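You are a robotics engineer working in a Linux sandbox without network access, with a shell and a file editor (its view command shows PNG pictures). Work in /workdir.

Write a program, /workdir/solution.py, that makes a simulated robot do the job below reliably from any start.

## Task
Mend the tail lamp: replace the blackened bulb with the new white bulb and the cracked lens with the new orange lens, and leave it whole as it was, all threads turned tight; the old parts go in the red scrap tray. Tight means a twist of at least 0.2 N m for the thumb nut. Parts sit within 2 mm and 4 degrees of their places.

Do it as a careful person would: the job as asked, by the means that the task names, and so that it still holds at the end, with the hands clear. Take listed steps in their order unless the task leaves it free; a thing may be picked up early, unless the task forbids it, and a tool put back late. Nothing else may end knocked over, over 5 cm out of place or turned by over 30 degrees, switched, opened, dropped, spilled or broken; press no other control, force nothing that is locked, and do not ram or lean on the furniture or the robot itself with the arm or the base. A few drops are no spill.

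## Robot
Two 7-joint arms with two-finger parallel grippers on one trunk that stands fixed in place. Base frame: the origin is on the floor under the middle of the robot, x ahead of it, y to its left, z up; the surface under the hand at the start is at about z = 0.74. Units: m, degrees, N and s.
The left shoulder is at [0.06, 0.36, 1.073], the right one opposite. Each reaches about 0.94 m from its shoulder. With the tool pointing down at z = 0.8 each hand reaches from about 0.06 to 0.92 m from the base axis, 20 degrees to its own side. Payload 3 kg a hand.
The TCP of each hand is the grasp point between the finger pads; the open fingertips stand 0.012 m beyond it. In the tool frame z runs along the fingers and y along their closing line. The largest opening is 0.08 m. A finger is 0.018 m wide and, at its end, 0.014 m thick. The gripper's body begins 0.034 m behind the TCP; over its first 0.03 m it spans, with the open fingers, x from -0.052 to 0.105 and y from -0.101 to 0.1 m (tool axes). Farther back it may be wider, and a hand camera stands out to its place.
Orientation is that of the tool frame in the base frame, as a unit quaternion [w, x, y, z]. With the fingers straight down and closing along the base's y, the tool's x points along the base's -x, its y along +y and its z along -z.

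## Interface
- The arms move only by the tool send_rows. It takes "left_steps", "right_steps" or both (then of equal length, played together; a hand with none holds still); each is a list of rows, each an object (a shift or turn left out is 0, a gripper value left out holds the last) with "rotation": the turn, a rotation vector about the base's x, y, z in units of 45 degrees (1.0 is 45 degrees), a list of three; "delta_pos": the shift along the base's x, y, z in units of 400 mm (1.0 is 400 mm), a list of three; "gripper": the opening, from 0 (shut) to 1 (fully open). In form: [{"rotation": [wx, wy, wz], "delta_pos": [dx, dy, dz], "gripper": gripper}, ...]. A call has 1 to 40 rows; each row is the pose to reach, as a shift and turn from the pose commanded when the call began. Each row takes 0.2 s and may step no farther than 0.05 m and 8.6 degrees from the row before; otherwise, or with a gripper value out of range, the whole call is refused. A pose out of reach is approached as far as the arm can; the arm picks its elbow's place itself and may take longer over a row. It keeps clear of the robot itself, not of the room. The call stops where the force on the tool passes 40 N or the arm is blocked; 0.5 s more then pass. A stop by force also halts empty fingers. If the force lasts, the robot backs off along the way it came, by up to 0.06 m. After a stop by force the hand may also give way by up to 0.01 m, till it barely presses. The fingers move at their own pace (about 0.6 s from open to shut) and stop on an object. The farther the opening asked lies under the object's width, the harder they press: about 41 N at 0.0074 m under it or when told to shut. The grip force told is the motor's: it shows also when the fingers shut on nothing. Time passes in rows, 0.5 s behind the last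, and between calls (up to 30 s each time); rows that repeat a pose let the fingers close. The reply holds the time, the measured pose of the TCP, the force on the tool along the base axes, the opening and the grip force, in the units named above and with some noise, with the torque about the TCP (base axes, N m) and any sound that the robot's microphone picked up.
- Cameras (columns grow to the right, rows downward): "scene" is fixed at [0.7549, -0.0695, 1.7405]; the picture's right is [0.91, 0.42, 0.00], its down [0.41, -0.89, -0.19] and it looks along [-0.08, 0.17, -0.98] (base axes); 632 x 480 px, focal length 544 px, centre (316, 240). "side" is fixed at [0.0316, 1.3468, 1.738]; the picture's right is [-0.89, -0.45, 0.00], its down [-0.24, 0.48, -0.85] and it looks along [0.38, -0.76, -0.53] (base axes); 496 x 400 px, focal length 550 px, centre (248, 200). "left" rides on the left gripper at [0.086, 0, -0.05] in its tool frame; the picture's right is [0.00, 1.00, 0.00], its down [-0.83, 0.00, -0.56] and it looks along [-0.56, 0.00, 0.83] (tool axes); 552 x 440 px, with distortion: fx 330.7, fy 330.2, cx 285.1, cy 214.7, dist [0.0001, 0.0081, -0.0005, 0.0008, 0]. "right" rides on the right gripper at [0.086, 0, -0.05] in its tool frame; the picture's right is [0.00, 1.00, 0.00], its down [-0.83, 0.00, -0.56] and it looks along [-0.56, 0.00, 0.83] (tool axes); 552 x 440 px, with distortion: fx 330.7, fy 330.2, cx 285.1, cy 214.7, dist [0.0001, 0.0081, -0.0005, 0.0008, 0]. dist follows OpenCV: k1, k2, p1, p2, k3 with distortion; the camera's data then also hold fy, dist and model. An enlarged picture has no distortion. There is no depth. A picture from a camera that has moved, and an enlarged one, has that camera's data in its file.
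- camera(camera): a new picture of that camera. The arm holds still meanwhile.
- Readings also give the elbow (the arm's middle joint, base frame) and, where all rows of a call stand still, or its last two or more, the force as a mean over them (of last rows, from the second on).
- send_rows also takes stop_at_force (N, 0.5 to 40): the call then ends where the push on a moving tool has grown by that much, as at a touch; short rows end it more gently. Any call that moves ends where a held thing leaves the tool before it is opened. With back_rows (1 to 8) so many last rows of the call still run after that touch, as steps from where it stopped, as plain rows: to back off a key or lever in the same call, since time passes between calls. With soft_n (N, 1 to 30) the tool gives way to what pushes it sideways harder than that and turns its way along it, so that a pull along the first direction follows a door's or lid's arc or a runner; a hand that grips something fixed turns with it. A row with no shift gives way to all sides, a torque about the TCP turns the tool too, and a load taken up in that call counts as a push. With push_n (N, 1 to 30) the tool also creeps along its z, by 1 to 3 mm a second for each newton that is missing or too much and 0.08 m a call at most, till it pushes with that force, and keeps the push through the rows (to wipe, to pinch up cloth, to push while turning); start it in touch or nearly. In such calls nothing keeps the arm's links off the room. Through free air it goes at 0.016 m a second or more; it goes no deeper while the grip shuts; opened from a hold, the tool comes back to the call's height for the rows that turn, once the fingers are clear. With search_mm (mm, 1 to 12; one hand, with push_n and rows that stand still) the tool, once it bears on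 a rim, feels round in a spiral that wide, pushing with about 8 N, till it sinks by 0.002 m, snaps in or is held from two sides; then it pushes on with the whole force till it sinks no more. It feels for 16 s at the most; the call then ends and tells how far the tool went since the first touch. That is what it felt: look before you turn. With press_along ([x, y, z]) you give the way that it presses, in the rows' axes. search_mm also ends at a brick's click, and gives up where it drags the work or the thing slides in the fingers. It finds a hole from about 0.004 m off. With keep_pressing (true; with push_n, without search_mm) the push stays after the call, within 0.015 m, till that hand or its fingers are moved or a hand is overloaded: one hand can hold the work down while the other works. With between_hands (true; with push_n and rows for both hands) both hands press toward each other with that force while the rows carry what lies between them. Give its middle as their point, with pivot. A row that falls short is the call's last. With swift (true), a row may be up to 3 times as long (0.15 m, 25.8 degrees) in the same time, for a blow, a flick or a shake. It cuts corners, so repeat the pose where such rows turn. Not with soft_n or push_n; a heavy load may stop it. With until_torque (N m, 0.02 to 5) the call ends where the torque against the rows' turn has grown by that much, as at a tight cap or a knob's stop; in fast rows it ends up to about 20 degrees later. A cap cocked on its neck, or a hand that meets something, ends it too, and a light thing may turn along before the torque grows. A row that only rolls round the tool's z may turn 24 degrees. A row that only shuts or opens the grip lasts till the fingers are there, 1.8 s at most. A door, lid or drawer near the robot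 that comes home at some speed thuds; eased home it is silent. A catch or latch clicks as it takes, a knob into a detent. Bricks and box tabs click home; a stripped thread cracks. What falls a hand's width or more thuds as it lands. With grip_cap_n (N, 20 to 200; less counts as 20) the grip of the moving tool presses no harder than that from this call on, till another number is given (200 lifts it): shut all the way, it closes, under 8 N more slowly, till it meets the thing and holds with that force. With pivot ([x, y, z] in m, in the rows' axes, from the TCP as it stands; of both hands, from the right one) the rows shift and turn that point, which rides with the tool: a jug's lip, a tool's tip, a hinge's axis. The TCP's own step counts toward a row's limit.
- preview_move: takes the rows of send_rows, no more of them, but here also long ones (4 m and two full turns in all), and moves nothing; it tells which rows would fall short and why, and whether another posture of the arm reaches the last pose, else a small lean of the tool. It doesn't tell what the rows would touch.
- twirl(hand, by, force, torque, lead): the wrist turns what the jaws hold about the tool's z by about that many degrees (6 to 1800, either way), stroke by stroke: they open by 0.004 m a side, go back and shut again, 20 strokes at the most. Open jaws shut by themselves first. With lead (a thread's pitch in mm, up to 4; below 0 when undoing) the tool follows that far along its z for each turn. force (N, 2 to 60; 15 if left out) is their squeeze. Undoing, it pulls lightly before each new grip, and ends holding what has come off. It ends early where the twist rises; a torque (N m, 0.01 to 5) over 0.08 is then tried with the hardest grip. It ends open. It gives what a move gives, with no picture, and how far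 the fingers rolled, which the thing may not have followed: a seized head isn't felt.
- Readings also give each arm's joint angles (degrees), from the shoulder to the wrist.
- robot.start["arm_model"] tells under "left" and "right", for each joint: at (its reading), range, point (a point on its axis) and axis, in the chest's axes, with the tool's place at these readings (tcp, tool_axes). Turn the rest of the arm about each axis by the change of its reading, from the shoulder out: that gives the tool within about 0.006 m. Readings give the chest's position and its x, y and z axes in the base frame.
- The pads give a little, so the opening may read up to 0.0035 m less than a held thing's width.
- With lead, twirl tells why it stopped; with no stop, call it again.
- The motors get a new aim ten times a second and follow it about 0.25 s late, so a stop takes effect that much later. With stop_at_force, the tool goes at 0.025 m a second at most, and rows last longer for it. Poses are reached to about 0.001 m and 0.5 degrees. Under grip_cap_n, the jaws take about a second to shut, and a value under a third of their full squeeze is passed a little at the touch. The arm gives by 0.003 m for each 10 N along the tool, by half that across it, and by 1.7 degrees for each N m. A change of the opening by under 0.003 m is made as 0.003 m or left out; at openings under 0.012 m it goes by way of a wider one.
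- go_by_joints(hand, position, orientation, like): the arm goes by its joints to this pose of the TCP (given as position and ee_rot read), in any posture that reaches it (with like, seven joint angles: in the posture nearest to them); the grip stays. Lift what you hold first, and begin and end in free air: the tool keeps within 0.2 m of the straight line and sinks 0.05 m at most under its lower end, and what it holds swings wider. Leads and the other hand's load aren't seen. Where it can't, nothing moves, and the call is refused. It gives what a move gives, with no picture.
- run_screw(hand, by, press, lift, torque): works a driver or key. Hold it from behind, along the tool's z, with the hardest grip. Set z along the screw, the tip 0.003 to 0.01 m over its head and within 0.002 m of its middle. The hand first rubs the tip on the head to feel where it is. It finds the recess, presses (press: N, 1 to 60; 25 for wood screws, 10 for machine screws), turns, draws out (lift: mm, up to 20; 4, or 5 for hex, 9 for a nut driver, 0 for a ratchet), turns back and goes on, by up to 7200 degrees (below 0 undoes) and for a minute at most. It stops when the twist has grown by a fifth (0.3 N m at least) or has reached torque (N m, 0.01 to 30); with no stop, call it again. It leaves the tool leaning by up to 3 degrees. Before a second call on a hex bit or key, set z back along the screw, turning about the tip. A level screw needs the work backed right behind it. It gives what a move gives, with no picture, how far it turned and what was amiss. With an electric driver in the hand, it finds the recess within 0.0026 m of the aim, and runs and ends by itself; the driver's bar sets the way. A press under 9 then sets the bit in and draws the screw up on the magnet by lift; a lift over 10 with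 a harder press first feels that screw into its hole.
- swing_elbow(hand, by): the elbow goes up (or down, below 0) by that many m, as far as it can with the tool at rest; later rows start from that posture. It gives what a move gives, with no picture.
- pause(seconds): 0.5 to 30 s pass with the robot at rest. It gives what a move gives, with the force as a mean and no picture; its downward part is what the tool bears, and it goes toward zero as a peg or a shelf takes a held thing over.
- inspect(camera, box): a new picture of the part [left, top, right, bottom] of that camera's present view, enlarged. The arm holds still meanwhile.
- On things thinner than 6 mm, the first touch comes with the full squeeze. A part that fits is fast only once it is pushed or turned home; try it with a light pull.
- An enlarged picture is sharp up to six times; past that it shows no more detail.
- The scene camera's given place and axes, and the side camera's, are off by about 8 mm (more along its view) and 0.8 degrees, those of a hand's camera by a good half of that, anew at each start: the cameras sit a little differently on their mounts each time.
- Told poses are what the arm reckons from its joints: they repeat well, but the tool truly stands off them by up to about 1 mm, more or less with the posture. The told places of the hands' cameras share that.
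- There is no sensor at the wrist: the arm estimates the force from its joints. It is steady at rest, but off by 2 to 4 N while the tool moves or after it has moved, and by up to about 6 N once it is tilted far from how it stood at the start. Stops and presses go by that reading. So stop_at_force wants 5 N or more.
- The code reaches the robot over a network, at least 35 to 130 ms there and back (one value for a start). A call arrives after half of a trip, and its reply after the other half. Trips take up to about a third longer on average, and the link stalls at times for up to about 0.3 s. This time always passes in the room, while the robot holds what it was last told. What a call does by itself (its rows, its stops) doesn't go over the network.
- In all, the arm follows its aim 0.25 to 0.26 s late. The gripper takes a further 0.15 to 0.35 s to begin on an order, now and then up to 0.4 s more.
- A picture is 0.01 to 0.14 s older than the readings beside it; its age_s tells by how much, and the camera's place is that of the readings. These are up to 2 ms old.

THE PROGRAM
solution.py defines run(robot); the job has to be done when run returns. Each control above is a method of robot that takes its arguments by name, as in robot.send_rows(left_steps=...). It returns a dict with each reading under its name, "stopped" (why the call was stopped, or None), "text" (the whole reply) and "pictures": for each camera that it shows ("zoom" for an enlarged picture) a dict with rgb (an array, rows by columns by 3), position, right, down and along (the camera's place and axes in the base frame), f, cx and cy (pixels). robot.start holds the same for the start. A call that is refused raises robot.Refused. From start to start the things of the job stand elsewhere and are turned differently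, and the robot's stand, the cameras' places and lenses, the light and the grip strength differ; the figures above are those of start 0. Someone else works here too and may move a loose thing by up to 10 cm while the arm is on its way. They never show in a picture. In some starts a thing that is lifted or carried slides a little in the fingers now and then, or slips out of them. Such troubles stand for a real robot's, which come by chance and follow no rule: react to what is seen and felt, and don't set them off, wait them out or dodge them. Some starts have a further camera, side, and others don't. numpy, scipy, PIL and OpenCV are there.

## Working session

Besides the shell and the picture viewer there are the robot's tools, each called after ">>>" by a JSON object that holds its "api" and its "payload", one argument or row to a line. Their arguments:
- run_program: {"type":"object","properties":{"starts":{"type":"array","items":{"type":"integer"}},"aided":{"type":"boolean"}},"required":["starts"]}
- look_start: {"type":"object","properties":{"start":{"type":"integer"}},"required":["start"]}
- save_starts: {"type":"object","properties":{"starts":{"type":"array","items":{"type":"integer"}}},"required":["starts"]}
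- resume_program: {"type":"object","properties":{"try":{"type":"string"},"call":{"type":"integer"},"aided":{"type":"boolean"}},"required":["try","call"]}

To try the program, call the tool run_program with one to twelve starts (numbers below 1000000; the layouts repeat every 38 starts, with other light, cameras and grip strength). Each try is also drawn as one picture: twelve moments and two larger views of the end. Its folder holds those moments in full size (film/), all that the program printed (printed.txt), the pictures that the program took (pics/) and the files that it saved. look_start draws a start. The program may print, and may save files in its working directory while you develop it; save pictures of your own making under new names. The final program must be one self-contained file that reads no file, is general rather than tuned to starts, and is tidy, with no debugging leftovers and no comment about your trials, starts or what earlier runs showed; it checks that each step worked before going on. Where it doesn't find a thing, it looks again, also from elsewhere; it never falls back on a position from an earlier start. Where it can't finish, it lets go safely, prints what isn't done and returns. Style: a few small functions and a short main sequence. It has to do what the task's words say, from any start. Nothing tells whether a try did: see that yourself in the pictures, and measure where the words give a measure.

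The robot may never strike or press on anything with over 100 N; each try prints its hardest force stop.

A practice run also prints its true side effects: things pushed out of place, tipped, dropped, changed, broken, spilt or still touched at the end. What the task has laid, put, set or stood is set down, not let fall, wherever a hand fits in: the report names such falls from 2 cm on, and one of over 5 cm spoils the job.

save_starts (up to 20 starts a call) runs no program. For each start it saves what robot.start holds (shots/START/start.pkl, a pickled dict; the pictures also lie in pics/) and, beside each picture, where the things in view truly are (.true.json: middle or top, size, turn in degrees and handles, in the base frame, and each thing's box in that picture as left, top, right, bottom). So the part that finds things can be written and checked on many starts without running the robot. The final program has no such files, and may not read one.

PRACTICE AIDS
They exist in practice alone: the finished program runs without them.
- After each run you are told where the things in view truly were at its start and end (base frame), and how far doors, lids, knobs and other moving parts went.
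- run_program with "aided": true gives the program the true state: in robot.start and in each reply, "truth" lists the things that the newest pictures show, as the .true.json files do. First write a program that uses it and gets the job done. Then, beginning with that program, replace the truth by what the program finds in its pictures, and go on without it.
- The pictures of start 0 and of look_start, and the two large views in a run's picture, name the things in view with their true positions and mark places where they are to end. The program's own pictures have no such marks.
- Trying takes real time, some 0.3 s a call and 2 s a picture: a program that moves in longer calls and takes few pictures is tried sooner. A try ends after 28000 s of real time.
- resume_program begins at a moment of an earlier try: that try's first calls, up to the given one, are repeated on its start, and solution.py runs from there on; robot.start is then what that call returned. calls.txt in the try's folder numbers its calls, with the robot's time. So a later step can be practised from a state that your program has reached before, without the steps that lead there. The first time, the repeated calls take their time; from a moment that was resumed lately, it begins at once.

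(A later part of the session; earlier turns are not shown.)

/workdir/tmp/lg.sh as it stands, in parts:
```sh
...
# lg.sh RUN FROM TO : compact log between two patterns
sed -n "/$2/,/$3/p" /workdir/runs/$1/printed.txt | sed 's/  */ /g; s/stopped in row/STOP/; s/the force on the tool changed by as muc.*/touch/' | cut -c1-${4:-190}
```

```bash
cd /workdir; for s in 0 1 3 4 7 31 36 6 9 10 11 12; do echo "--- $s"; grep -E "^Trying|FORCED|SEARCHED|CRASH|left the tool" runs/027_start$s/printed.txt | sed 's/  */ /g' | cut -c1-200 | uniq -c; done; for s in 31 36 6 9 10 11 12; do echo "$s: wriggles $(( $(grep -c 'send2<wriggle' runs/027_start$s/printed.txt) / 4 )) searches $(grep -c 'send2<feel_in' runs/027_start$s/printed.txt) bulb retouch $(grep -c 'touch_down' <(sed -n '/=.*fit_bulb/,/=.*fit_lens/p' runs/027_start$s/printed.txt))"; done
```

```text
--- 0
      1 FORCED DROP thumb nut 0.03
      1 Trying to undo a thumb nut: dropped on purpose
      1 SEARCHED thumb nut astray [ 0.6079 0.1809 0.784 -425.344 ] seat [0.6077 0.1822 0.778 ] true [0.608, 0.183, 0.792] -64.0 0
      1 FORCED DROP thumb nut 0.03
      1 Trying to undo a thumb nut: dropped on purpose
      1 SEARCHED thumb nut astray [ 0.6952 -0.0133 0.7846 -425.0309] seat [ 0.6957 -0.0125 0.778 ] true [0.696, -0.012, 0.792] -65.0 0
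      1 FORCED DROP bezel 0.02
      1 Trying to take off the bezel: dropped on purpose
      1 SEARCHED bezel astray [ 0.6496 0.0822 0.768 -425.4178] seat [0.6502 0.0826 0.768 ] true [0.65, 0.084, 0.773] -65.0 0
      1 FORCED DROP cracked lens 0.02
      1 Trying to scrap the cracked lens: dropped on purpose
      6 Trying to scrap the cracked lens: the cracked lens isn't to be seen
--- 1
      1 FORCED DROP thumb nut 0.03
      1 Trying to undo a thumb nut: dropped on purpose
      1 FORCED DROP thumb nut 0.03
      1 Trying to undo a thumb nut: dropped on purpose
      1 SEARCHED thumb nut astray [ 0.5815 -0.0121 0.7852 -105.4479] seat [ 0.5823 -0.0125 0.778 ] true [0.582, -0.013, 0.792] -109.0 0
      1  434.3 #167 l send2<shift<pick [ 0.5816 -0.0125 0.8446] [-105.6 0.3] F [0.4, 0.4, 0.3] Tz -0.04 w 0.0191 j3 0 stopped in row 1 (left hand): the held thing left the tool; the comman 
      1 Trying to undo a thumb nut: the thumb nut slipped out of the fingers
      1 SEARCHED thumb nut astray [ 0.5799 -0.0124 0.7843 -105.4479] seat [ 0.5823 -0.0125 0.778 ] true [0.581, -0.012, 0.792] -116.0 0
      1 FORCED DROP bezel 0.02
      1 Trying to take off the bezel: dropped on purpose
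      1 SEARCHED bezel astray [ 0.6063 0.0906 0.768 -106.2635] seat [0.6082 0.0907 0.768 ] true [0.607, 0.09, 0.773] -106.0 0
      1 FORCED DROP cracked lens 0.02
      1 Trying to scrap the cracked lens: dropped on purpose
      6 Trying to scrap the cracked lens: the cracked lens isn't to be seen
--- 3
      1 FORCED DROP thumb nut 0.029
      1 Trying to undo a thumb nut: dropped on purpose
      1 FORCED DROP thumb nut 0.03
      1 Trying to undo a thumb nut: dropped on purpose
      1 SEARCHED thumb nut astray [ 0.5246 0.0281 0.7847 -474.9694] seat [0.5254 0.0278 0.778 ] true [0.525, 0.028, 0.792] -155.0 0
      1 Trying to take off the bezel: the bezel doesn't come off
      1 FORCED DROP bezel 0.044
      1 Trying to take off the bezel: dropped on purpose
      1 SEARCHED bezel astray [ 0.5687 0.1238 0.768 -475.9025] seat [0.5683 0.1242 0.768 ] true [0.569, 0.123, 0.773] -116.0 0
      1 FORCED DROP cracked lens 0.044
      1 Trying to scrap the cracked lens: dropped on purpose
      1 SEARCHED cracked lens astray [ 0.5955 0.1796 0.7626 -475.986 ] seat [0.5968 0.1791 0.762 ] true [0.596, 0.179, 0.782] -119.0 0
      1 FORCED DROP blackened bulb 0.045
      1 Trying to scrap the blackened bulb: dropped on purpose
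      6 Trying to scrap the blackened bulb: the right hand finds no room or doesn't reach
--- 4
      1 FORCED DROP thumb nut 0.03
      1 Trying to undo a thumb nut: dropped on purpose
      1 SEARCHED thumb nut astray [ 0.5172 0.1934 0.7845 278.804 ] seat [0.5159 0.1933 0.778 ] true [0.516, 0.194, 0.792] -92.0 0
      1 FORCED DROP thumb nut 0.03
      1 Trying to undo a thumb nut: dropped on purpose
      1 SEARCHED thumb nut astray [ 0.5487 -0.0167 0.7845 278.1685] seat [ 0.5479 -0.0167 0.778 ] true [0.548, -0.016, 0.792] -96.0 0
      1 FORCED DROP bezel 0.044
      1 Trying to take off the bezel: dropped on purpose
      1 SEARCHED bezel astray [ 0.5338 0.0884 0.768 278.5389] seat [0.5336 0.0874 0.768 ] true [0.533, 0.089, 0.773] -81.0 0
      1 FORCED DROP cracked lens 0.045
      1 Trying to scrap the cracked lens: dropped on purpose
      1 SEARCHED cracked lens astray [ 0.5265 0.1494 0.762 278.4575] seat [0.5237 0.1505 0.762 ] true [0.524, 0.15, 0.782] -81.0 0
      1 FORCED DROP blackened bulb 0.045
      1 Trying to scrap the blackened bulb: dropped on purpose
      1 SEARCHED blackened bulb astray [ 0.5276 0.1499 0.7785 277.728 ] seat [0.5257 0.1516 0.777 ] true [0.526, 0.15, 0.769] -86.0 0
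      6 Trying to scrap the blackened bulb: the right hand finds no room or doesn't reach
--- 7
      1  359.7 #124 l send2<go<set_down [ 0.4797 -0.1541 0.7761] [-90.2 0.2] F [0.1, 0.0, 1.5] Tz 0.06 w 0.0466 j3 18 stopped in row 3 (left hand): the held thing left the tool; the comman 
      1 Trying to take off the bezel: the bezel slipped out of the fingers
      7 Trying to scrap the blackened bulb: the right hand finds no room or doesn't reach
--- 31
--- 36
--- 6
--- 9
      1 Trying to fit the new bulb: the new bulb doesn't find its socket
--- 10
--- 11
--- 12
      1  612.4 #295 l send2<wriggle<fit_bezel [0.6498 0.0365 0.7994] [-106. 0.2] F [-1.6, 1.4, 2.2] Tz -0.03 w 0.0426 j3 9 stopped in row 15 (left hand): the held thing left the tool; the comma 
      1 Trying to put the bezel back: the bezel slipped out of the fingers
      1 SEARCHED bezel astray [ 0.6504 0.0379 0.768 -105.8665] seat [0.6505 0.038 0.768 ] true [0.65, 0.037, 0.773] -106.0 0
31: wriggles 1 searches 2 bulb retouch 3
36: wriggles 0 searches 0 bulb retouch 3
6: wriggles 0 searches 2 bulb retouch 3
9: wriggles 0 searches 1 bulb retouch 11
10: wriggles 0 searches 0 bulb retouch 3
11: wriggles 0 searches 1 bulb retouch 3
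12: wriggles 0 searches 0 bulb retouch 3
```

```bash
cd /workdir && wc -l dev/*.py && cat mk.sh && cat dev/p1.py dev/p2.py
```

```text
   111 dev/dbg.py
    17 dev/e1.py
    17 dev/e10.py
    16 dev/e11.py
    17 dev/e12.py
    34 dev/e13.py
    27 dev/e14.py
    17 dev/e2.py
    20 dev/e3.py
    39 dev/e4.py
    15 dev/e5.py
    14 dev/e6.py
    20 dev/e7.py
    17 dev/e8.py
    24 dev/e9.py
    52 dev/lib0.py
    69 dev/lib1.py
    69 dev/lib2.py
   172 dev/p1.py
   130 dev/p2.py
   327 dev/p3.py
   412 dev/p4.py
   297 dev/p5.py
    20 dev/x1.py
    17 dev/x2.py
    20 dev/x3.py
  1990 total
#!/bin/sh
cd /workdir; cat dev/p1.py dev/p2.py dev/p3.py dev/p4.py dev/p5.py $* > solution.py && python3 -c "import ast;ast.parse(open('solution.py').read())" && wc -l solution.py
"""Mends the tail lamp: new bulb and new lens in, the old ones into the scrap tray."""
from contextlib import suppress
from dataclasses import dataclass, field

import cv2
import numpy as np
from scipy import ndimage
from scipy.spatial.transform import Rotation

UP = np.array([0.0, 0.0, 1.0])
TABLE = 0.74
TABLE_RGB = np.array([96.0, 114.0, 130.0])


class Trouble(Exception):
    """A step didn't go as it should."""


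# ---------------------------------------------------------------- geometry

def unit(degrees):
    return np.array([np.cos(np.radians(degrees)), np.sin(np.radians(degrees)), 0.0])


def heading(vector):
    return np.degrees(np.arctan2(vector[1], vector[0]))


def wrap(degrees):
    return (degrees + 180) % 360 - 180


def at(point, z):
    return np.array([point[0], point[1], z])


def apart(a, b):
    return np.hypot(a[0] - b[0], a[1] - b[1])


def turn(yaw, tilt=(0, 0, 0)):
    """A turn about the vertical, then a tilt (a level rotation vector), both in degrees."""
    return Rotation.from_rotvec(tilt, degrees=True) * Rotation.from_euler("z", yaw, degrees=True)


def attitude(yaw, lean=0.0):
    """The tool pointing down and leaning toward the heading yaw; its camera is on the opposite side."""
    return Rotation.from_euler("yz", [180 - lean, yaw], degrees=True)


def placed(points, pose):
    """Points of a thing at its pose: x, y, z of its foot, yaw, tilt about x and about y."""
    return turn(pose[3], [*pose[4:], 0]).apply(points) + pose[:3]


def pose_at(point, yaw=0.0):
    return np.array([*point[:3], yaw, 0.0, 0.0])


def in_place(pose, goal, distance=0.012, angle=6):
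    return apart(pose, goal) < distance and abs(wrap(pose[3] - goal[3])) < angle


def ring(radius, z, x=0.0, count=32):
    angles = np.linspace(0, 2 * np.pi, count, endpoint=False)
    return np.c_[x + radius * np.cos(angles), radius * np.sin(angles), np.full(count, z)]


def disc(radius, z, x=0.0):
    return np.vstack([ring(radius, z, x, 12), ring(radius * 0.6, z, x, 8)])


def lathe(profile, x=0.0):
    return np.vstack([ring(radius, z, x) for radius, z in profile])


def slab(length, width, corner, *heights):
    arc = ring(corner, 0.0, count=24)[:7] + [length / 2 - corner, width / 2 - corner, 0]
    rim = np.vstack([arc * [x, y, 1] for x in (1, -1) for y in (1, -1)])
    return np.vstack([rim + z * UP for z in heights])


def grid(xs, ys, zs):
    return np.stack(np.meshgrid(xs, ys, zs, indexing="ij"), -1).reshape(-1, 3)


def frame(length, width, z):
    xs, ys = np.linspace(-length / 2, length / 2, 9), np.linspace(-width / 2, width / 2, 5)
    return np.vstack([grid(xs, ys[[0, -1]], [z]), grid(xs[[0, -1]], ys[1:-1], [z])])


def subdivided(corners, step):
    """A way through these poses (x, y, z, yaw, lean) in steps that the arm accepts."""
    legs = [corners[:1]]
    for start, end in zip(corners, corners[1:]):
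        count = max(np.linalg.norm((end - start)[:3]) / step, np.linalg.norm((end - start)[3:]) / 7.5)
        legs.append(np.linspace(start, end, int(np.ceil(count)) + 1)[1:])
    return np.vstack(legs)


# ---------------------------------------------------------------- seeing

def finger_solids(opening):
    """Both fingers as convex pieces in the tool frame."""
    sections = [(0.0125, -0.001, 0.0150), (-0.011, -0.001, 0.0165), (-0.012, 0.004, 0.0185), (-0.045, 0.012, 0.034)]
    cuts = [grid([-0.0105, 0.0105], [opening / 2 + inner, opening / 2 + outer], [z]) for z, inner, outer in sections]
    return [np.vstack(cuts[k:k + 2]) * [1, side, 1] for side in (1, -1) for k in (0, 2)]


def colour_masks(rgb):
    hue, saturation, value = cv2.split(cv2.cvtColor(rgb / 255, cv2.COLOR_RGB2HSV))
    hue = wrap(hue)
    blueness = (rgb[..., 2] - rgb[..., 0]) / (rgb[..., 2] + rgb[..., 0] + 8)
    table = (blueness > 0.07) & (blueness < 0.27) & (abs(hue + 152) < 25) & (value > 0.16)
    warm = (hue > 17) & (hue < 65) & (saturation > 0.33)
    orange = warm & (hue < 34) & (saturation > 0.68)
    red = (abs(hue) < 15) & (saturation > 0.35)
    return {"table": table, "thing": ~table, "warm": warm, "cool": ~warm, "red": red, "not red": ~red,
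            "orange": orange, "tan": warm & ~orange, "brass": warm & (hue > 37),
            "pale": (saturation < 0.17) & (value > 0.36) & ~table, "dark": (value < 0.3) & (saturation < 0.35) & ~table}


class View:
    """One picture of a hand's camera, undistorted and balanced on the table's colour."""

    def __init__(self, hand, picture, see_load=False):
        self.hand, self.tool, self.tcp = hand, hand.rot, hand.pos
        self.axes = np.array([picture["right"], picture["down"], picture["along"]], float)
        self.place = np.array(picture["position"], float)
        self.focal = np.array([picture["f"], picture.get("fy", picture["f"])])
        self.centre = np.array([picture["cx"], picture["cy"]])
        matrix = np.vstack([np.c_[np.diag(self.focal), self.centre], UP])
        maps = cv2.initUndistortRectifyMap(matrix, np.array(picture.get("dist", [0.0] * 5)), None, matrix,
                                           picture["rgb"].shape[1::-1], cv2.CV_32FC1)
        rgb = cv2.remap(np.float32(picture["rgb"]), *maps, cv2.INTER_LINEAR, borderMode=cv2.BORDER_REPLICATE)
        if hand.gain is None:
            hand.gain = table_gain(rgb)
        rgb = cv2.GaussianBlur(np.float32(rgb * hand.gain), (0, 0), 0.8)
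        self.shades = rgb @ np.float32([[0.2, 1, 0], [0.2, -1, 1], [0.2, 0, -1]])
        clear = np.ones(rgb.shape[:2], np.uint8)
        for solid in finger_solids(hand.opening) + ([] if see_load else hand.load_solids()):
            corners = self.pixels(self.tool.apply(solid) + self.tcp)
            cv2.fillConvexPoly(clear, cv2.convexHull(np.int32(corners)), 0)
        margin = 5 if hand.mount.any() else 35
        self.clear = np.pad(cv2.erode(clear, np.ones((margin, margin), np.uint8))[4:-4, 4:-4], 4) > 0
        self.colours = {name: mask & self.clear for name, mask in colour_masks(rgb).items()}

    def pixels(self, points, mount=None):
        mount = self.hand.mount if mount is None else mount
        axes = Rotation.from_rotvec(mount[3:], degrees=True).as_matrix()
        local = ((points - self.place) @ self.axes.T - mount[:3]) @ axes
        return local[..., :2] / np.maximum(local[..., 2:], 0.005) * self.focal + self.centre

    def index(self, pixels):
        last = np.array(self.clear.shape[::-1]) - 1
        columns, rows = np.moveaxis(np.clip(np.rint(pixels), 0, last).astype(int), -1, 0)
        return rows, columns


def table_gain(rgb):
    middle = rgb[100:300, 100:450].reshape(-1, 3)
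    blueness = (middle[:, 2] + 4) / (middle[:, 0] + 4)
    return TABLE_RGB / np.median(middle[blueness >= np.percentile(blueness, 50)], 0)


def share(views, colour, points):
    """How much of each set of points (last two axes) shows this colour; hidden points count little."""
    hits = seen = 0
    for view in views:
        index = view.index(view.pixels(points))
        hits, seen = hits + view.colours[colour][index].sum(-1), seen + view.clear[index].sum(-1)
    return hits / np.maximum(seen, 0.6 * points.shape[-2])


@dataclass(eq=False)
class Shape:
    """How a thing looks: colour marks to find it by, and convex solids with their layers to fit it by."""
    round_marks: list
    solids: list
    turning_marks: list = ()
    period: int = 0
    least: float = 0.45
    rest: float = 0.0

    @property
    def points(self):
        return np.vstack([np.zeros(3), *(points for points, _ in self.solids)])


def sifted(views, marks, spots, scores, least, yaw=0.0):
    for colour, points in marks:
        scores = scores * share(views, colour, spots[:, None] + turn(yaw).apply(points))
        spots, scores = spots[scores > least], scores[scores > least]
    return spots, scores


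def find(views, shape, near=None, radius=0.13, floor=TABLE, taken=None):
    """The pose at which the shape's marks best match the pictures, away from a place that is taken; or None."""
    low, high = ([0.3, -0.5], [1.05, 0.75]) if near is None else (near[:2] - radius, near[:2] + radius)
    spots = grid(*(np.arange(a, b, 0.003) for a, b in zip(low, high)), [floor + shape.rest])
    if taken is not None:
        spots = spots[apart(spots.T, taken) > 0.018]
    colour, points = shape.round_marks[0]
    spots = spots[share(views, colour, spots[:, None] + points[::7]) > 0]
    candidates = sifted(views, shape.round_marks, spots, 1.0, shape.least)
    best, pose = shape.least, None
    for yaw in range(0, shape.period + 1, 4):
        spots, scores = sifted(views, shape.turning_marks, *candidates, 0.95 * best, yaw)
        if len(spots) and scores.max() > best:
            best, top = scores.max(), spots[scores.argmax()]
            pose = pose_at(spots[(scores > 0.95 * best) & (np.linalg.norm(spots - top, axis=1) < 0.03)].mean(0), yaw)
    return pose


def outline(view, solids, pose, mount):
    """Points on the visible outlines of the solids, and the outlines' normals in the picture."""
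    hulls = []
    for points, layer in solids:
        pixels = view.pixels(placed(points, pose), mount)
        order = cv2.convexHull(np.float32(pixels), returnPoints=False)[:, 0]
        hulls.append((points[order], pixels[order], layer))
    found, normals = [], []
    for points, pixels, layer in hulls:
        sides = np.roll(pixels, -1, 0) - pixels
        lengths = np.linalg.norm(sides, axis=1) + 1e-9
        ends = np.r_[0, np.cumsum(lengths)]
        stations = np.interp(np.arange(0, ends[-1] - 0.01, max(4, ends[-1] / 400)), ends, np.arange(len(ends)))
        k, part = stations.astype(int), stations[:, None] % 1
        samples = points[k] + part * (np.roll(points, -1, 0) - points)[k]
        spots = view.pixels(placed(samples, pose), mount)
        keep = view.clear[view.index(spots)]
        for other_points, other, other_layer in hulls:
            if other_points is not points and other_layer >= layer:
                keep &= ~covered(other, spots)
        found.append(samples[keep])
        normals.append((sides[:, ::-1] * [1, -1] / lengths[:, None])[k][keep])
    return np.vstack(found), np.vstack(normals)


def covered(hull, spots, margin=2.0):
    sides = np.roll(hull, -1, 0) - hull
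    outward = sides[:, ::-1] * [1, -1] / (np.linalg.norm(sides, axis=1, keepdims=True) + 1e-9)
    return (spots @ outward.T - (hull * outward).sum(1) < margin).all(1)


def edges(view, spots, normals, reach):
    """The clearest colour edge within reach pixels along each normal, and how clear it is."""
    steps = np.arange(-reach - 1, reach + 1.1, 0.5)
    lines = np.float32(spots[:, None] + normals[:, None] * steps[:, None])
    shades = cv2.remap(view.shades, lines[..., 0], lines[..., 1], cv2.INTER_LINEAR, borderMode=cv2.BORDER_REPLICATE)
    slope = np.linalg.norm(shades[:, 2:] - shades[:, :-2], axis=2) * view.clear[view.index(lines[:, 1:-1])]
    before, middle, after, steps = slope[:, :-2], slope[:, 1:-1], slope[:, 2:], steps[2:-2]
    peaks = middle * (middle >= before) * (middle > after) * (before * after > 0)
    pick = np.arange(len(spots)), (peaks * np.exp(-(steps / reach) ** 2)).argmax(1)
    offset = steps[pick[1]] + 0.25 * (after - before)[pick] / np.maximum((2 * middle - before - after)[pick], 1e-3)
    return spots + normals * np.clip(offset, -reach, reach)[:, None], np.clip((peaks[pick] - 1.5) / 5, 0, 1)


def fit(views, solids, pose, slack, mount_slack=(0,) * 6, reaches=(12, 8, 5, 3, 2, 2)):
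    """Moves the pose, and the camera's mount if allowed, till the outlines lie on edges.

    Returns the pose, the mount and the share of the outline that found an edge."""
    start = np.r_[pose, views[0].hand.mount]
    slack = np.r_[slack, mount_slack]
    basis = np.diag(slack)[slack > 0]
    moved, matched = np.zeros(len(basis)), 0.0
    for reach in reaches:
        now, pairs = start + moved @ basis, []
        for view in views:
            points, normals = outline(view, solids, now[:6], now[6:])
            if len(points):
                pairs.append((view, points, normals,
                              *edges(view, view.pixels(placed(points, now[:6]), now[6:]), normals, reach)))
        if sum(len(pair[1]) for pair in pairs) < 12:
            break
        clarity = np.concatenate([pair[4] for pair in pairs])

        def misses(change):
            state = start + change @ basis
            return np.concatenate([((view.pixels(placed(points, state[:6]), state[6:]) - found) * normals).sum(1)
                                   for view, points, normals, found, _ in pairs])

        miss = misses(moved)
        slopes = np.array([misses(moved + 0.01 * step) - miss for step in np.eye(len(basis))]).T / 0.01
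        step = np.zeros(len(basis))
        for _ in range(6):
            weights = 0.2 * clarity / (1 + ((miss + slopes @ step) / (0.35 * reach)) ** 2)
            step = -np.linalg.solve(slopes.T * weights @ slopes + np.eye(len(basis)), slopes.T * weights @ miss + moved)
        moved = moved + step
        matched = np.mean((abs(miss + slopes @ step) < 1.2) & (clarity > 0.3))
    result = start + moved @ basis
    return result[:6], result[6:], matched


def best_fit(views, solids, pose, slack):
    """Fits from the pose, and from beside it if that doesn't match well; returns the best pose and its match."""
    best = pose, 0.0
    for offset in ([0, 0], [1, 0], [0, 1], [-1, 0], [0, -1]):
        if best[1] < 0.8:
            fine, _, matched = fit(views, solids, pose + np.r_[offset, np.zeros(4)] * 0.004, slack)
            best = (fine, matched) if matched > best[1] + 0.03 else best
    return best
```

```bash
cd /workdir && cat dev/p3.py
```

```text
# ---------------------------------------------------------------- the things

STUD, SOCKET, FINGERTIP = 0.106, -0.062, 0.012
FACE, BEZEL_TOP, LENS_SEAT, LENS_TOP, TRAY_FLOOR = 0.028, 0.038, 0.022, 0.062, 0.004
LAMP_FOOT = frame(0.256, 0.072, 0.0)
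LENS_DOME = [(0.0219, 0.024), (0.0206, 0.032), (0.017, 0.037), (0.010, 0.040)]
LENS_SOLIDS = [(lathe([(0.026, 0.0), (0.026, 0.005)]), 0), (lathe([(0.022, 0.005)] + LENS_DOME), 0)]
GLOBE = lathe([(0.0128 * np.cos(a), 0.001 + 0.0128 * np.sin(a)) for a in np.linspace(-1.4, 1.4, 15)])
BULB_SOLIDS = [(np.vstack([GLOBE, ring(0.0075, -0.0125)]), 0),
               (lathe([(0.002, -0.031), (0.0075, -0.029), (0.0075, -0.0125)]), 0)]
ON_ITS_SIDE = Rotation.from_euler("y", -80, degrees=True)


def lens_shapes(colour):
    return [Shape([(colour, disc(0.015, 0.022)), ("cool", ring(0.04, 0.02)), ("table", ring(0.04, 0.008))], LENS_SOLIDS)]


def bulb_shapes(colour):
    """Standing, and lying with its base toward its yaw; the origin is the middle of the globe."""
    globe = [(colour, disc(0.009, 0.0)), ("table", ring(0.02, 0.0))]
    base = [("warm", ON_ITS_SIDE.apply(grid([0.0], [-0.004, 0.0, 0.004], [-0.028, -0.024, -0.02])))]
    lying = [(ON_ITS_SIDE.apply(points), 0) for points, _ in BULB_SOLIDS]
    return [Shape(globe, BULB_SOLIDS, least=0.3, rest=0.031), Shape(globe, lying, base, 360, least=0.25, rest=0.013)]


NUT = Shape([("brass", disc(0.0095, 0.011)), ("table", ring(0.021, 0.008))],
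            [(lathe([(0.0126, 0.0055), (0.0126, 0.0145), (0.012, 0.0153)]), 0)], least=0.55)
BEZEL = Shape([("thing", ring(0.026, 0.01)), ("table", disc(0.012, 0.01))],
              [(slab(0.24, 0.057, 0.012, 0.0102), 0)] + [(ring(0.023, 0.0102, x), 1) for x in (SOCKET, 0, -SOCKET)],
              [("thing", grid([-0.114, -0.094, -0.031, 0.031, 0.094, 0.114], [-0.018, 0.018], [0.01])),
               ("table", np.vstack([disc(0.012, 0.01, SOCKET), disc(0.012, 0.01, -SOCKET)]))], 180, least=0.25)
TRAY = Shape([("red", ring(0.048, 0.015))],
             [(np.vstack([slab(0.16, 0.12, 0.008, 0.03), slab(0.156, 0.116, 0.008, 0.002)]), 0)],
             [("red", frame(0.145, 0.105, 0.026)), ("not red", frame(0.185, 0.145, 0.02))], 180, least=0.3)
LAMP = Shape([("red", disc(0.014, 0.052)), ("not red", ring(0.04, 0.04))], [],
             [("pale", disc(0.014, 0.052, -SOCKET)), ("thing", frame(0.23, 0.05, FACE)),
              ("table", frame(0.3, 0.12, 0.015))], 360, least=0.25)


@dataclass(eq=False)
class Part:
    """A loose thing: its shapes, how wide and how high it is gripped, its seat in the lamp, and where it is.

    Its place is "lamp" (in its seat), "astray" (loose on the lamp), "table", "tray", "hand" or "lost"."""
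    name: str
    shapes: list
    width: float = 0.0
    grip: float = 0.0
    seat: tuple = (0.0, 0.0, 0.0)
    place: str = "table"
    pose: np.ndarray = None
    twin: "Part" = None
    shape: Shape = field(init=False)

    def __post_init__(self):
        self.shape = self.shapes[0]

    @property
    def lying(self):
        return self.shape is not self.shapes[0]

    def outline(self):
        return placed(self.shape.points, self.pose)

    def lose(self, near):
        self.place, self.pose = "lost", pose_at(at(near, TABLE), self.pose[3])


def measure(views, part, near=None, radius=0.13):
    """Looks for the part on the table, and notes its pose if it is there."""
    best, pose, shape = 0.5, None, None
    taken = part.twin.pose if part.twin and part.twin.place == "table" else None
    for candidate in part.shapes:
        rough = find(views, candidate, near, radius, taken=taken)
        if rough is not None:
            fine, matched = best_fit(views, candidate.solids, rough, [0.004, 0.004, 0, 6 * bool(candidate.period), 0, 0])
            if matched > best:
                best, pose, shape = matched, fine, candidate
    if pose is None:
        return False
    if shape.period == 180 and part.pose is not None and abs(wrap(pose[3] - part.pose[3])) > 90:
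        pose[3] -= 180
    part.pose, part.shape, part.place = pose, shape, "table"
    return True


# ---------------------------------------------------------------- moving

class Hand:
    """One arm: its readings, its camera, what it holds, and its moves."""

    def __init__(self, robot, name, readings):
        self.robot, self.name, self.readings = robot, name, readings
        self.side = 1 if name == "left" else -1
        self.shoulder = np.array([0.06, 0.36 * self.side, 1.073])
        self.rest = np.array([0.4, 0.42 * self.side, 1.04])
        self.other, self.gain, self.mount, self.heard = None, None, np.zeros(6), ""
        self.load, self.hang, self.load_turn, self.load_stance = None, None, None, None

    @property
    def pos(self):
        return np.array(self.readings[f"{self.name}_position"])

    @property
    def rot(self):
        return Rotation.from_quat(np.roll(self.readings[f"{self.name}_ee_rot"], -1))

    @property
    def opening(self):
        return self.readings[f"{self.name}_gripper_width"]

    @property
    def push(self):
        return self.readings[f"{self.name}_force"][2]

    @property
    def askew(self):
        return abs(self.readings[f"{self.name}_joint angles"][2])

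    @property
    def stance(self):
        yaw, pitch, _ = (self.rot * attitude(0).inv()).as_euler("ZYX", degrees=True)
        return self.unwound(self.pos, yaw), -pitch

    def bearing(self, points):
        return heading((points[..., :2] - self.shoulder[:2]).T)

    def twist(self, points, yaw):
        """How far this yaw lies from the middle of the wrist's range."""
        return wrap(yaw - self.bearing(points) + 45 * self.side)

    def unwound(self, point, yaw):
        return self.bearing(point) - 45 * self.side + self.twist(point, yaw)

    def along(self, pose):
        """The easier of the two yaws along a long thing."""
        return pose[3] + 180 * (abs(self.twist(pose, pose[3])) > 110)

    def strain(self, points, yaw, lean=0.0):
        """Zero well within the arm's reach and the wrist's turn, one at their ends, and fast growing beyond."""
        along = attitude(yaw, lean).apply(UP)
        flange = points - 0.207 * along - self.shoulder
        deep = flange @ along
        stretch = np.hypot(deep, np.sqrt((flange ** 2).sum(-1) - deep ** 2) - 0.088)
        return np.maximum(0, np.maximum((stretch - 0.66) / 0.052, (abs(self.twist(points, yaw)) - 125) / 28)) ** 4

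    def within_reach(self, point, radius=0.75):
        centre = at(self.shoulder, point[2])
        return centre + (point - centre) * min(1.0, radius / apart(point, centre))

    def load_solids(self, grown=1.12):
        if self.load is None:
            return []
        return [self.load_turn.apply(points) * grown + self.hang for points, _ in self.load.shape.solids]

    def over_spot(self, rot):
        """Where the TCP stands, from the spot on which the load touches down."""
        if self.load is None:
            return np.zeros(3)
        return -at(rot.apply(self.hang), rot.apply(np.vstack([self.hang, *self.load_solids(1.0)]))[:, 2].min())

    def picture(self):
        return self.robot.camera(camera=self.name)["pictures"][self.name]

    def send(self, rows, **options):
        """Plays rows of (shift, turn, opening); a stop that wasn't asked for, or a lost load, is trouble."""
        steps = [{"delta_pos": (np.array(shift) / 0.4).tolist(), "rotation": (np.array(spin) / 45).tolist(),
                  **({} if opening is None else {"gripper": float(np.clip(opening / 0.08, 0, 1))})}
                 for shift, spin, opening in rows]
        try:
            reply = self.robot.send_rows(**{f"{self.name}_steps": steps}, **options)
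        except self.robot.Refused as refusal:
            raise Trouble(f"a move was refused: {refusal}")
        self.readings.update(reply)
        self.heard += str(reply.get("heard") or "")
        if self.load and ("left the tool" in (reply["stopped"] or "") or self.opening < self.load.width - 0.008):
            lost, self.load = self.load, None
            lost.lose(self.pos)
            raise Trouble(f"the {lost.name} slipped out of the fingers")
        if reply["stopped"] and not {"stop_at_force", "until_torque", "push_n"} & set(options):
            raise Trouble(f"the {self.name} hand was stopped: {reply['stopped']}")
        return reply

    def way(self, point, yaw, lean, step):
        return subdivided(np.array([[*self.pos, *self.stance], [*point, self.unwound(point, yaw), lean]]), step)

    def follow(self, way, opening=None, **options):
        """Goes along a way; tells whether it was stopped by a touch."""
        point, rot = self.pos, self.rot
        for first in range(1, len(way), 22):
            poses = [(row[:3], attitude(*row[3:])) for row in way[first:first + 22]]
            rows = [(p - point, (r * rot.inv()).as_rotvec(degrees=True), opening) for p, r in poses]
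            if self.send(rows, **options)["stopped"]:
                return True
            point, rot = poses[-1]
        return False

    def go(self, point, yaw, lean=0.0, step=0.04, **options):
        return self.follow(self.way(point, yaw, lean, step), **options)

    def settle(self, point, yaw, lean=0.0):
        for _ in range(3):
            if np.linalg.norm(point - self.pos) > 0.0004 or abs(wrap(yaw - self.stance[0])) > 0.4:
                self.go(point, yaw, lean)

    def shift(self, by, step=0.03, hold=0, **options):
        count = int(np.linalg.norm(by) / step) + 1
        return self.send([(by * min(k / count, 1), np.zeros(3), None) for k in range(1, count + hold + 1)], **options)

    def touch_down(self, depth):
        """Goes down slowly; tells whether it met something."""
        return bool(self.shift(-depth * UP, 0.002, stop_at_force=5)["stopped"])

    def wriggle(self, yaw):
        """Bears lightly on what it touches and feels round in a spiral, outward and in again."""
        spiral = [0.004 * np.sin(np.pi * k / 88) * unit(45 * k) - 0.003 * UP for k in range(89)]
        self.follow(np.array([[*(self.pos + offset), yaw, 0.0] for offset in spiral]))

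    def press(self, force, step):
        """Bears down step by step till it pushes so much harder, or something snaps; returns the push gained."""
        before = self.push
        for _ in range(14):
            if self.push < before + force and "snap" not in self.heard:
                self.shift(-step * UP, hold=1)
        return self.push - before

    def grip(self, opening, **options):
        return self.send([(np.zeros(3), np.zeros(3), opening)], **options)

    def clasp(self, name, width, squeeze, spare=0.003):
        self.grip(0.0, grip_cap_n=squeeze)
        if not -0.003 < self.opening - width < spare:
            raise Trouble(f"the fingers didn't close on the {name}")

    def carry(self, part, stance):
        self.load, self.load_stance, part.place = part, stance, "hand"
        self.hang = self.rot.inv().apply(part.pose[:3] - self.pos) * [1, 0, 1]
        self.load_turn = self.rot.inv() * turn(part.pose[3])

    def check_hold(self, picture):
        """Measures how the load hangs in the fingers; returns how far it is turned from the tool's yaw."""
        part, thought = self.load, pose_at(self.pos + self.rot.apply(self.hang), self.stance[0])
        pose, _, matched = fit([View(self, picture, see_load=True)], part.shape.solids, thought,
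                               [0.002, 0.002, 0.004, bool(part.shape.period), 2, 2], reaches=(24, 16, 12, 8, 5, 3, 2, 2))
        if matched < 0.45:
            return 0.0
        self.hang = self.rot.inv().apply(placed(-part.shape.rest * UP, pose) + part.shape.rest * UP - self.pos)
        if thought[2] - pose[2] > 0.003 or np.hypot(*pose[4:]) > 4:
            raise Trouble(f"the {part.name} has slid in the fingers")
        return pose[3] - thought[3]

    def let_go(self, by=0.016):
        self.load = None
        self.grip(min(0.08, self.opening + by))

    def back_off(self, by=0.045):
        self.shift(by * (0.6 * UP - 0.4 * self.rot.apply(UP)))

    def retire(self):
        """Goes to its place of rest, and there brings an elbow that has strayed upright again."""
        if apart(self.pos, self.rest) > 0.05:
            homeward = self.pos + 0.06 * (self.rest - self.pos) / apart(self.rest, self.pos)
            self.go(at(homeward, max(self.pos[2], 0.95)), *self.stance)
            self.go(self.rest, 0.0, opening=0.08)
        if self.askew > 15:
            with suppress(self.robot.Refused):
                self.readings.update(self.robot.go_by_joints(hand=self.name, position=self.rest.tolist(),
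                                                             orientation=[0, 0, 1, 0], like=[0, -35, 0, 156, 0, 58, 0]))


def hand_points(opening):
    """Points on the fingers, the gripper's body, its camera and the wrist, in the tool frame."""
    across = np.linspace(-0.101, 0.101, 15)
    return np.vstack([grid([-0.009, 0.009], np.outer([1, -1], [opening / 2, opening / 2 + 0.014]).ravel(), [0.012]),
                      grid([-0.034, -0.017, 0, 0.017, 0.034], across, [-0.034]), grid([-0.052, 0.052], across, [-0.064]),
                      grid([0.068, 0.086, 0.105], [-0.02, 0, 0.02], [-0.034]), ring(0.06, -0.12), ring(0.075, -0.2)])


# ---------------------------------------------------------------- the table

class Room:
    """Which cells of the table have been seen bare."""
    CELL, CORNER, SIZE = 0.005, np.array([0.15, -0.65]), (210, 300)

    def __init__(self):
        xs, ys = (corner + self.CELL * np.arange(size) for corner, size in zip(self.CORNER, self.SIZE))
        self.cells = grid(xs, ys, [TABLE]).reshape(*self.SIZE, 3)
        self.bare = np.zeros(self.SIZE, bool)

    def index(self, points):
        cells = np.rint((points[..., :2] - self.CORNER) / self.CELL).astype(int)
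        return tuple(np.moveaxis(np.clip(cells, 0, np.array(self.SIZE) - 1), -1, 0))

    def note(self, views, afresh=False):
        bare = self.bare & (not afresh)
        for view in views:
            seen = view.colours["table"][view.index(view.pixels(self.cells))]
            bare |= ndimage.binary_closing(ndimage.binary_opening(seen))
        patches, count = ndimage.label(bare)
        if count:
            self.bare = patches == np.bincount(patches[bare]).argmax()

    def past_edge(self, depth):
        """The cells that lie at least so far behind the table's near edge."""
        return self.cells[..., 0] > depth + (np.percentile(self.cells[self.bare][:, 0], 1) if self.bare.any() else np.inf)

    def leaflet(self, known):
        """Heights of the leaflet: a wide covered area behind the table's near edge, which slopes back."""
        covered_area = ~self.bare & ~known & self.past_edge(0.2)
        wide = ndimage.distance_transform_edt(covered_area) * self.CELL > 0.085
        area = covered_area & (ndimage.distance_transform_edt(~wide) * self.CELL < 0.125)
        return np.minimum(2.1 * self.CELL * np.cumsum(area, 0), 0.27) * area

    def under(self, points, margin=0.0):
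        """The cells under the convex outline of these points."""
        mask = np.zeros(self.SIZE, np.uint8)
        cv2.fillConvexPoly(mask, cv2.convexHull(np.int32(np.c_[self.index(points)[::-1]])), 1)
        return ndimage.distance_transform_edt(mask == 0) * self.CELL <= margin

    def depths(self, heights, points):
        """How deep each point lies in what stands on the table; below zero over it."""
        return heights[self.index(points)] + TABLE - points[..., 2]

    def overlap(self, heights, points):
        return np.maximum(self.depths(heights, points) - 0.001, 0).sum(-1)
```

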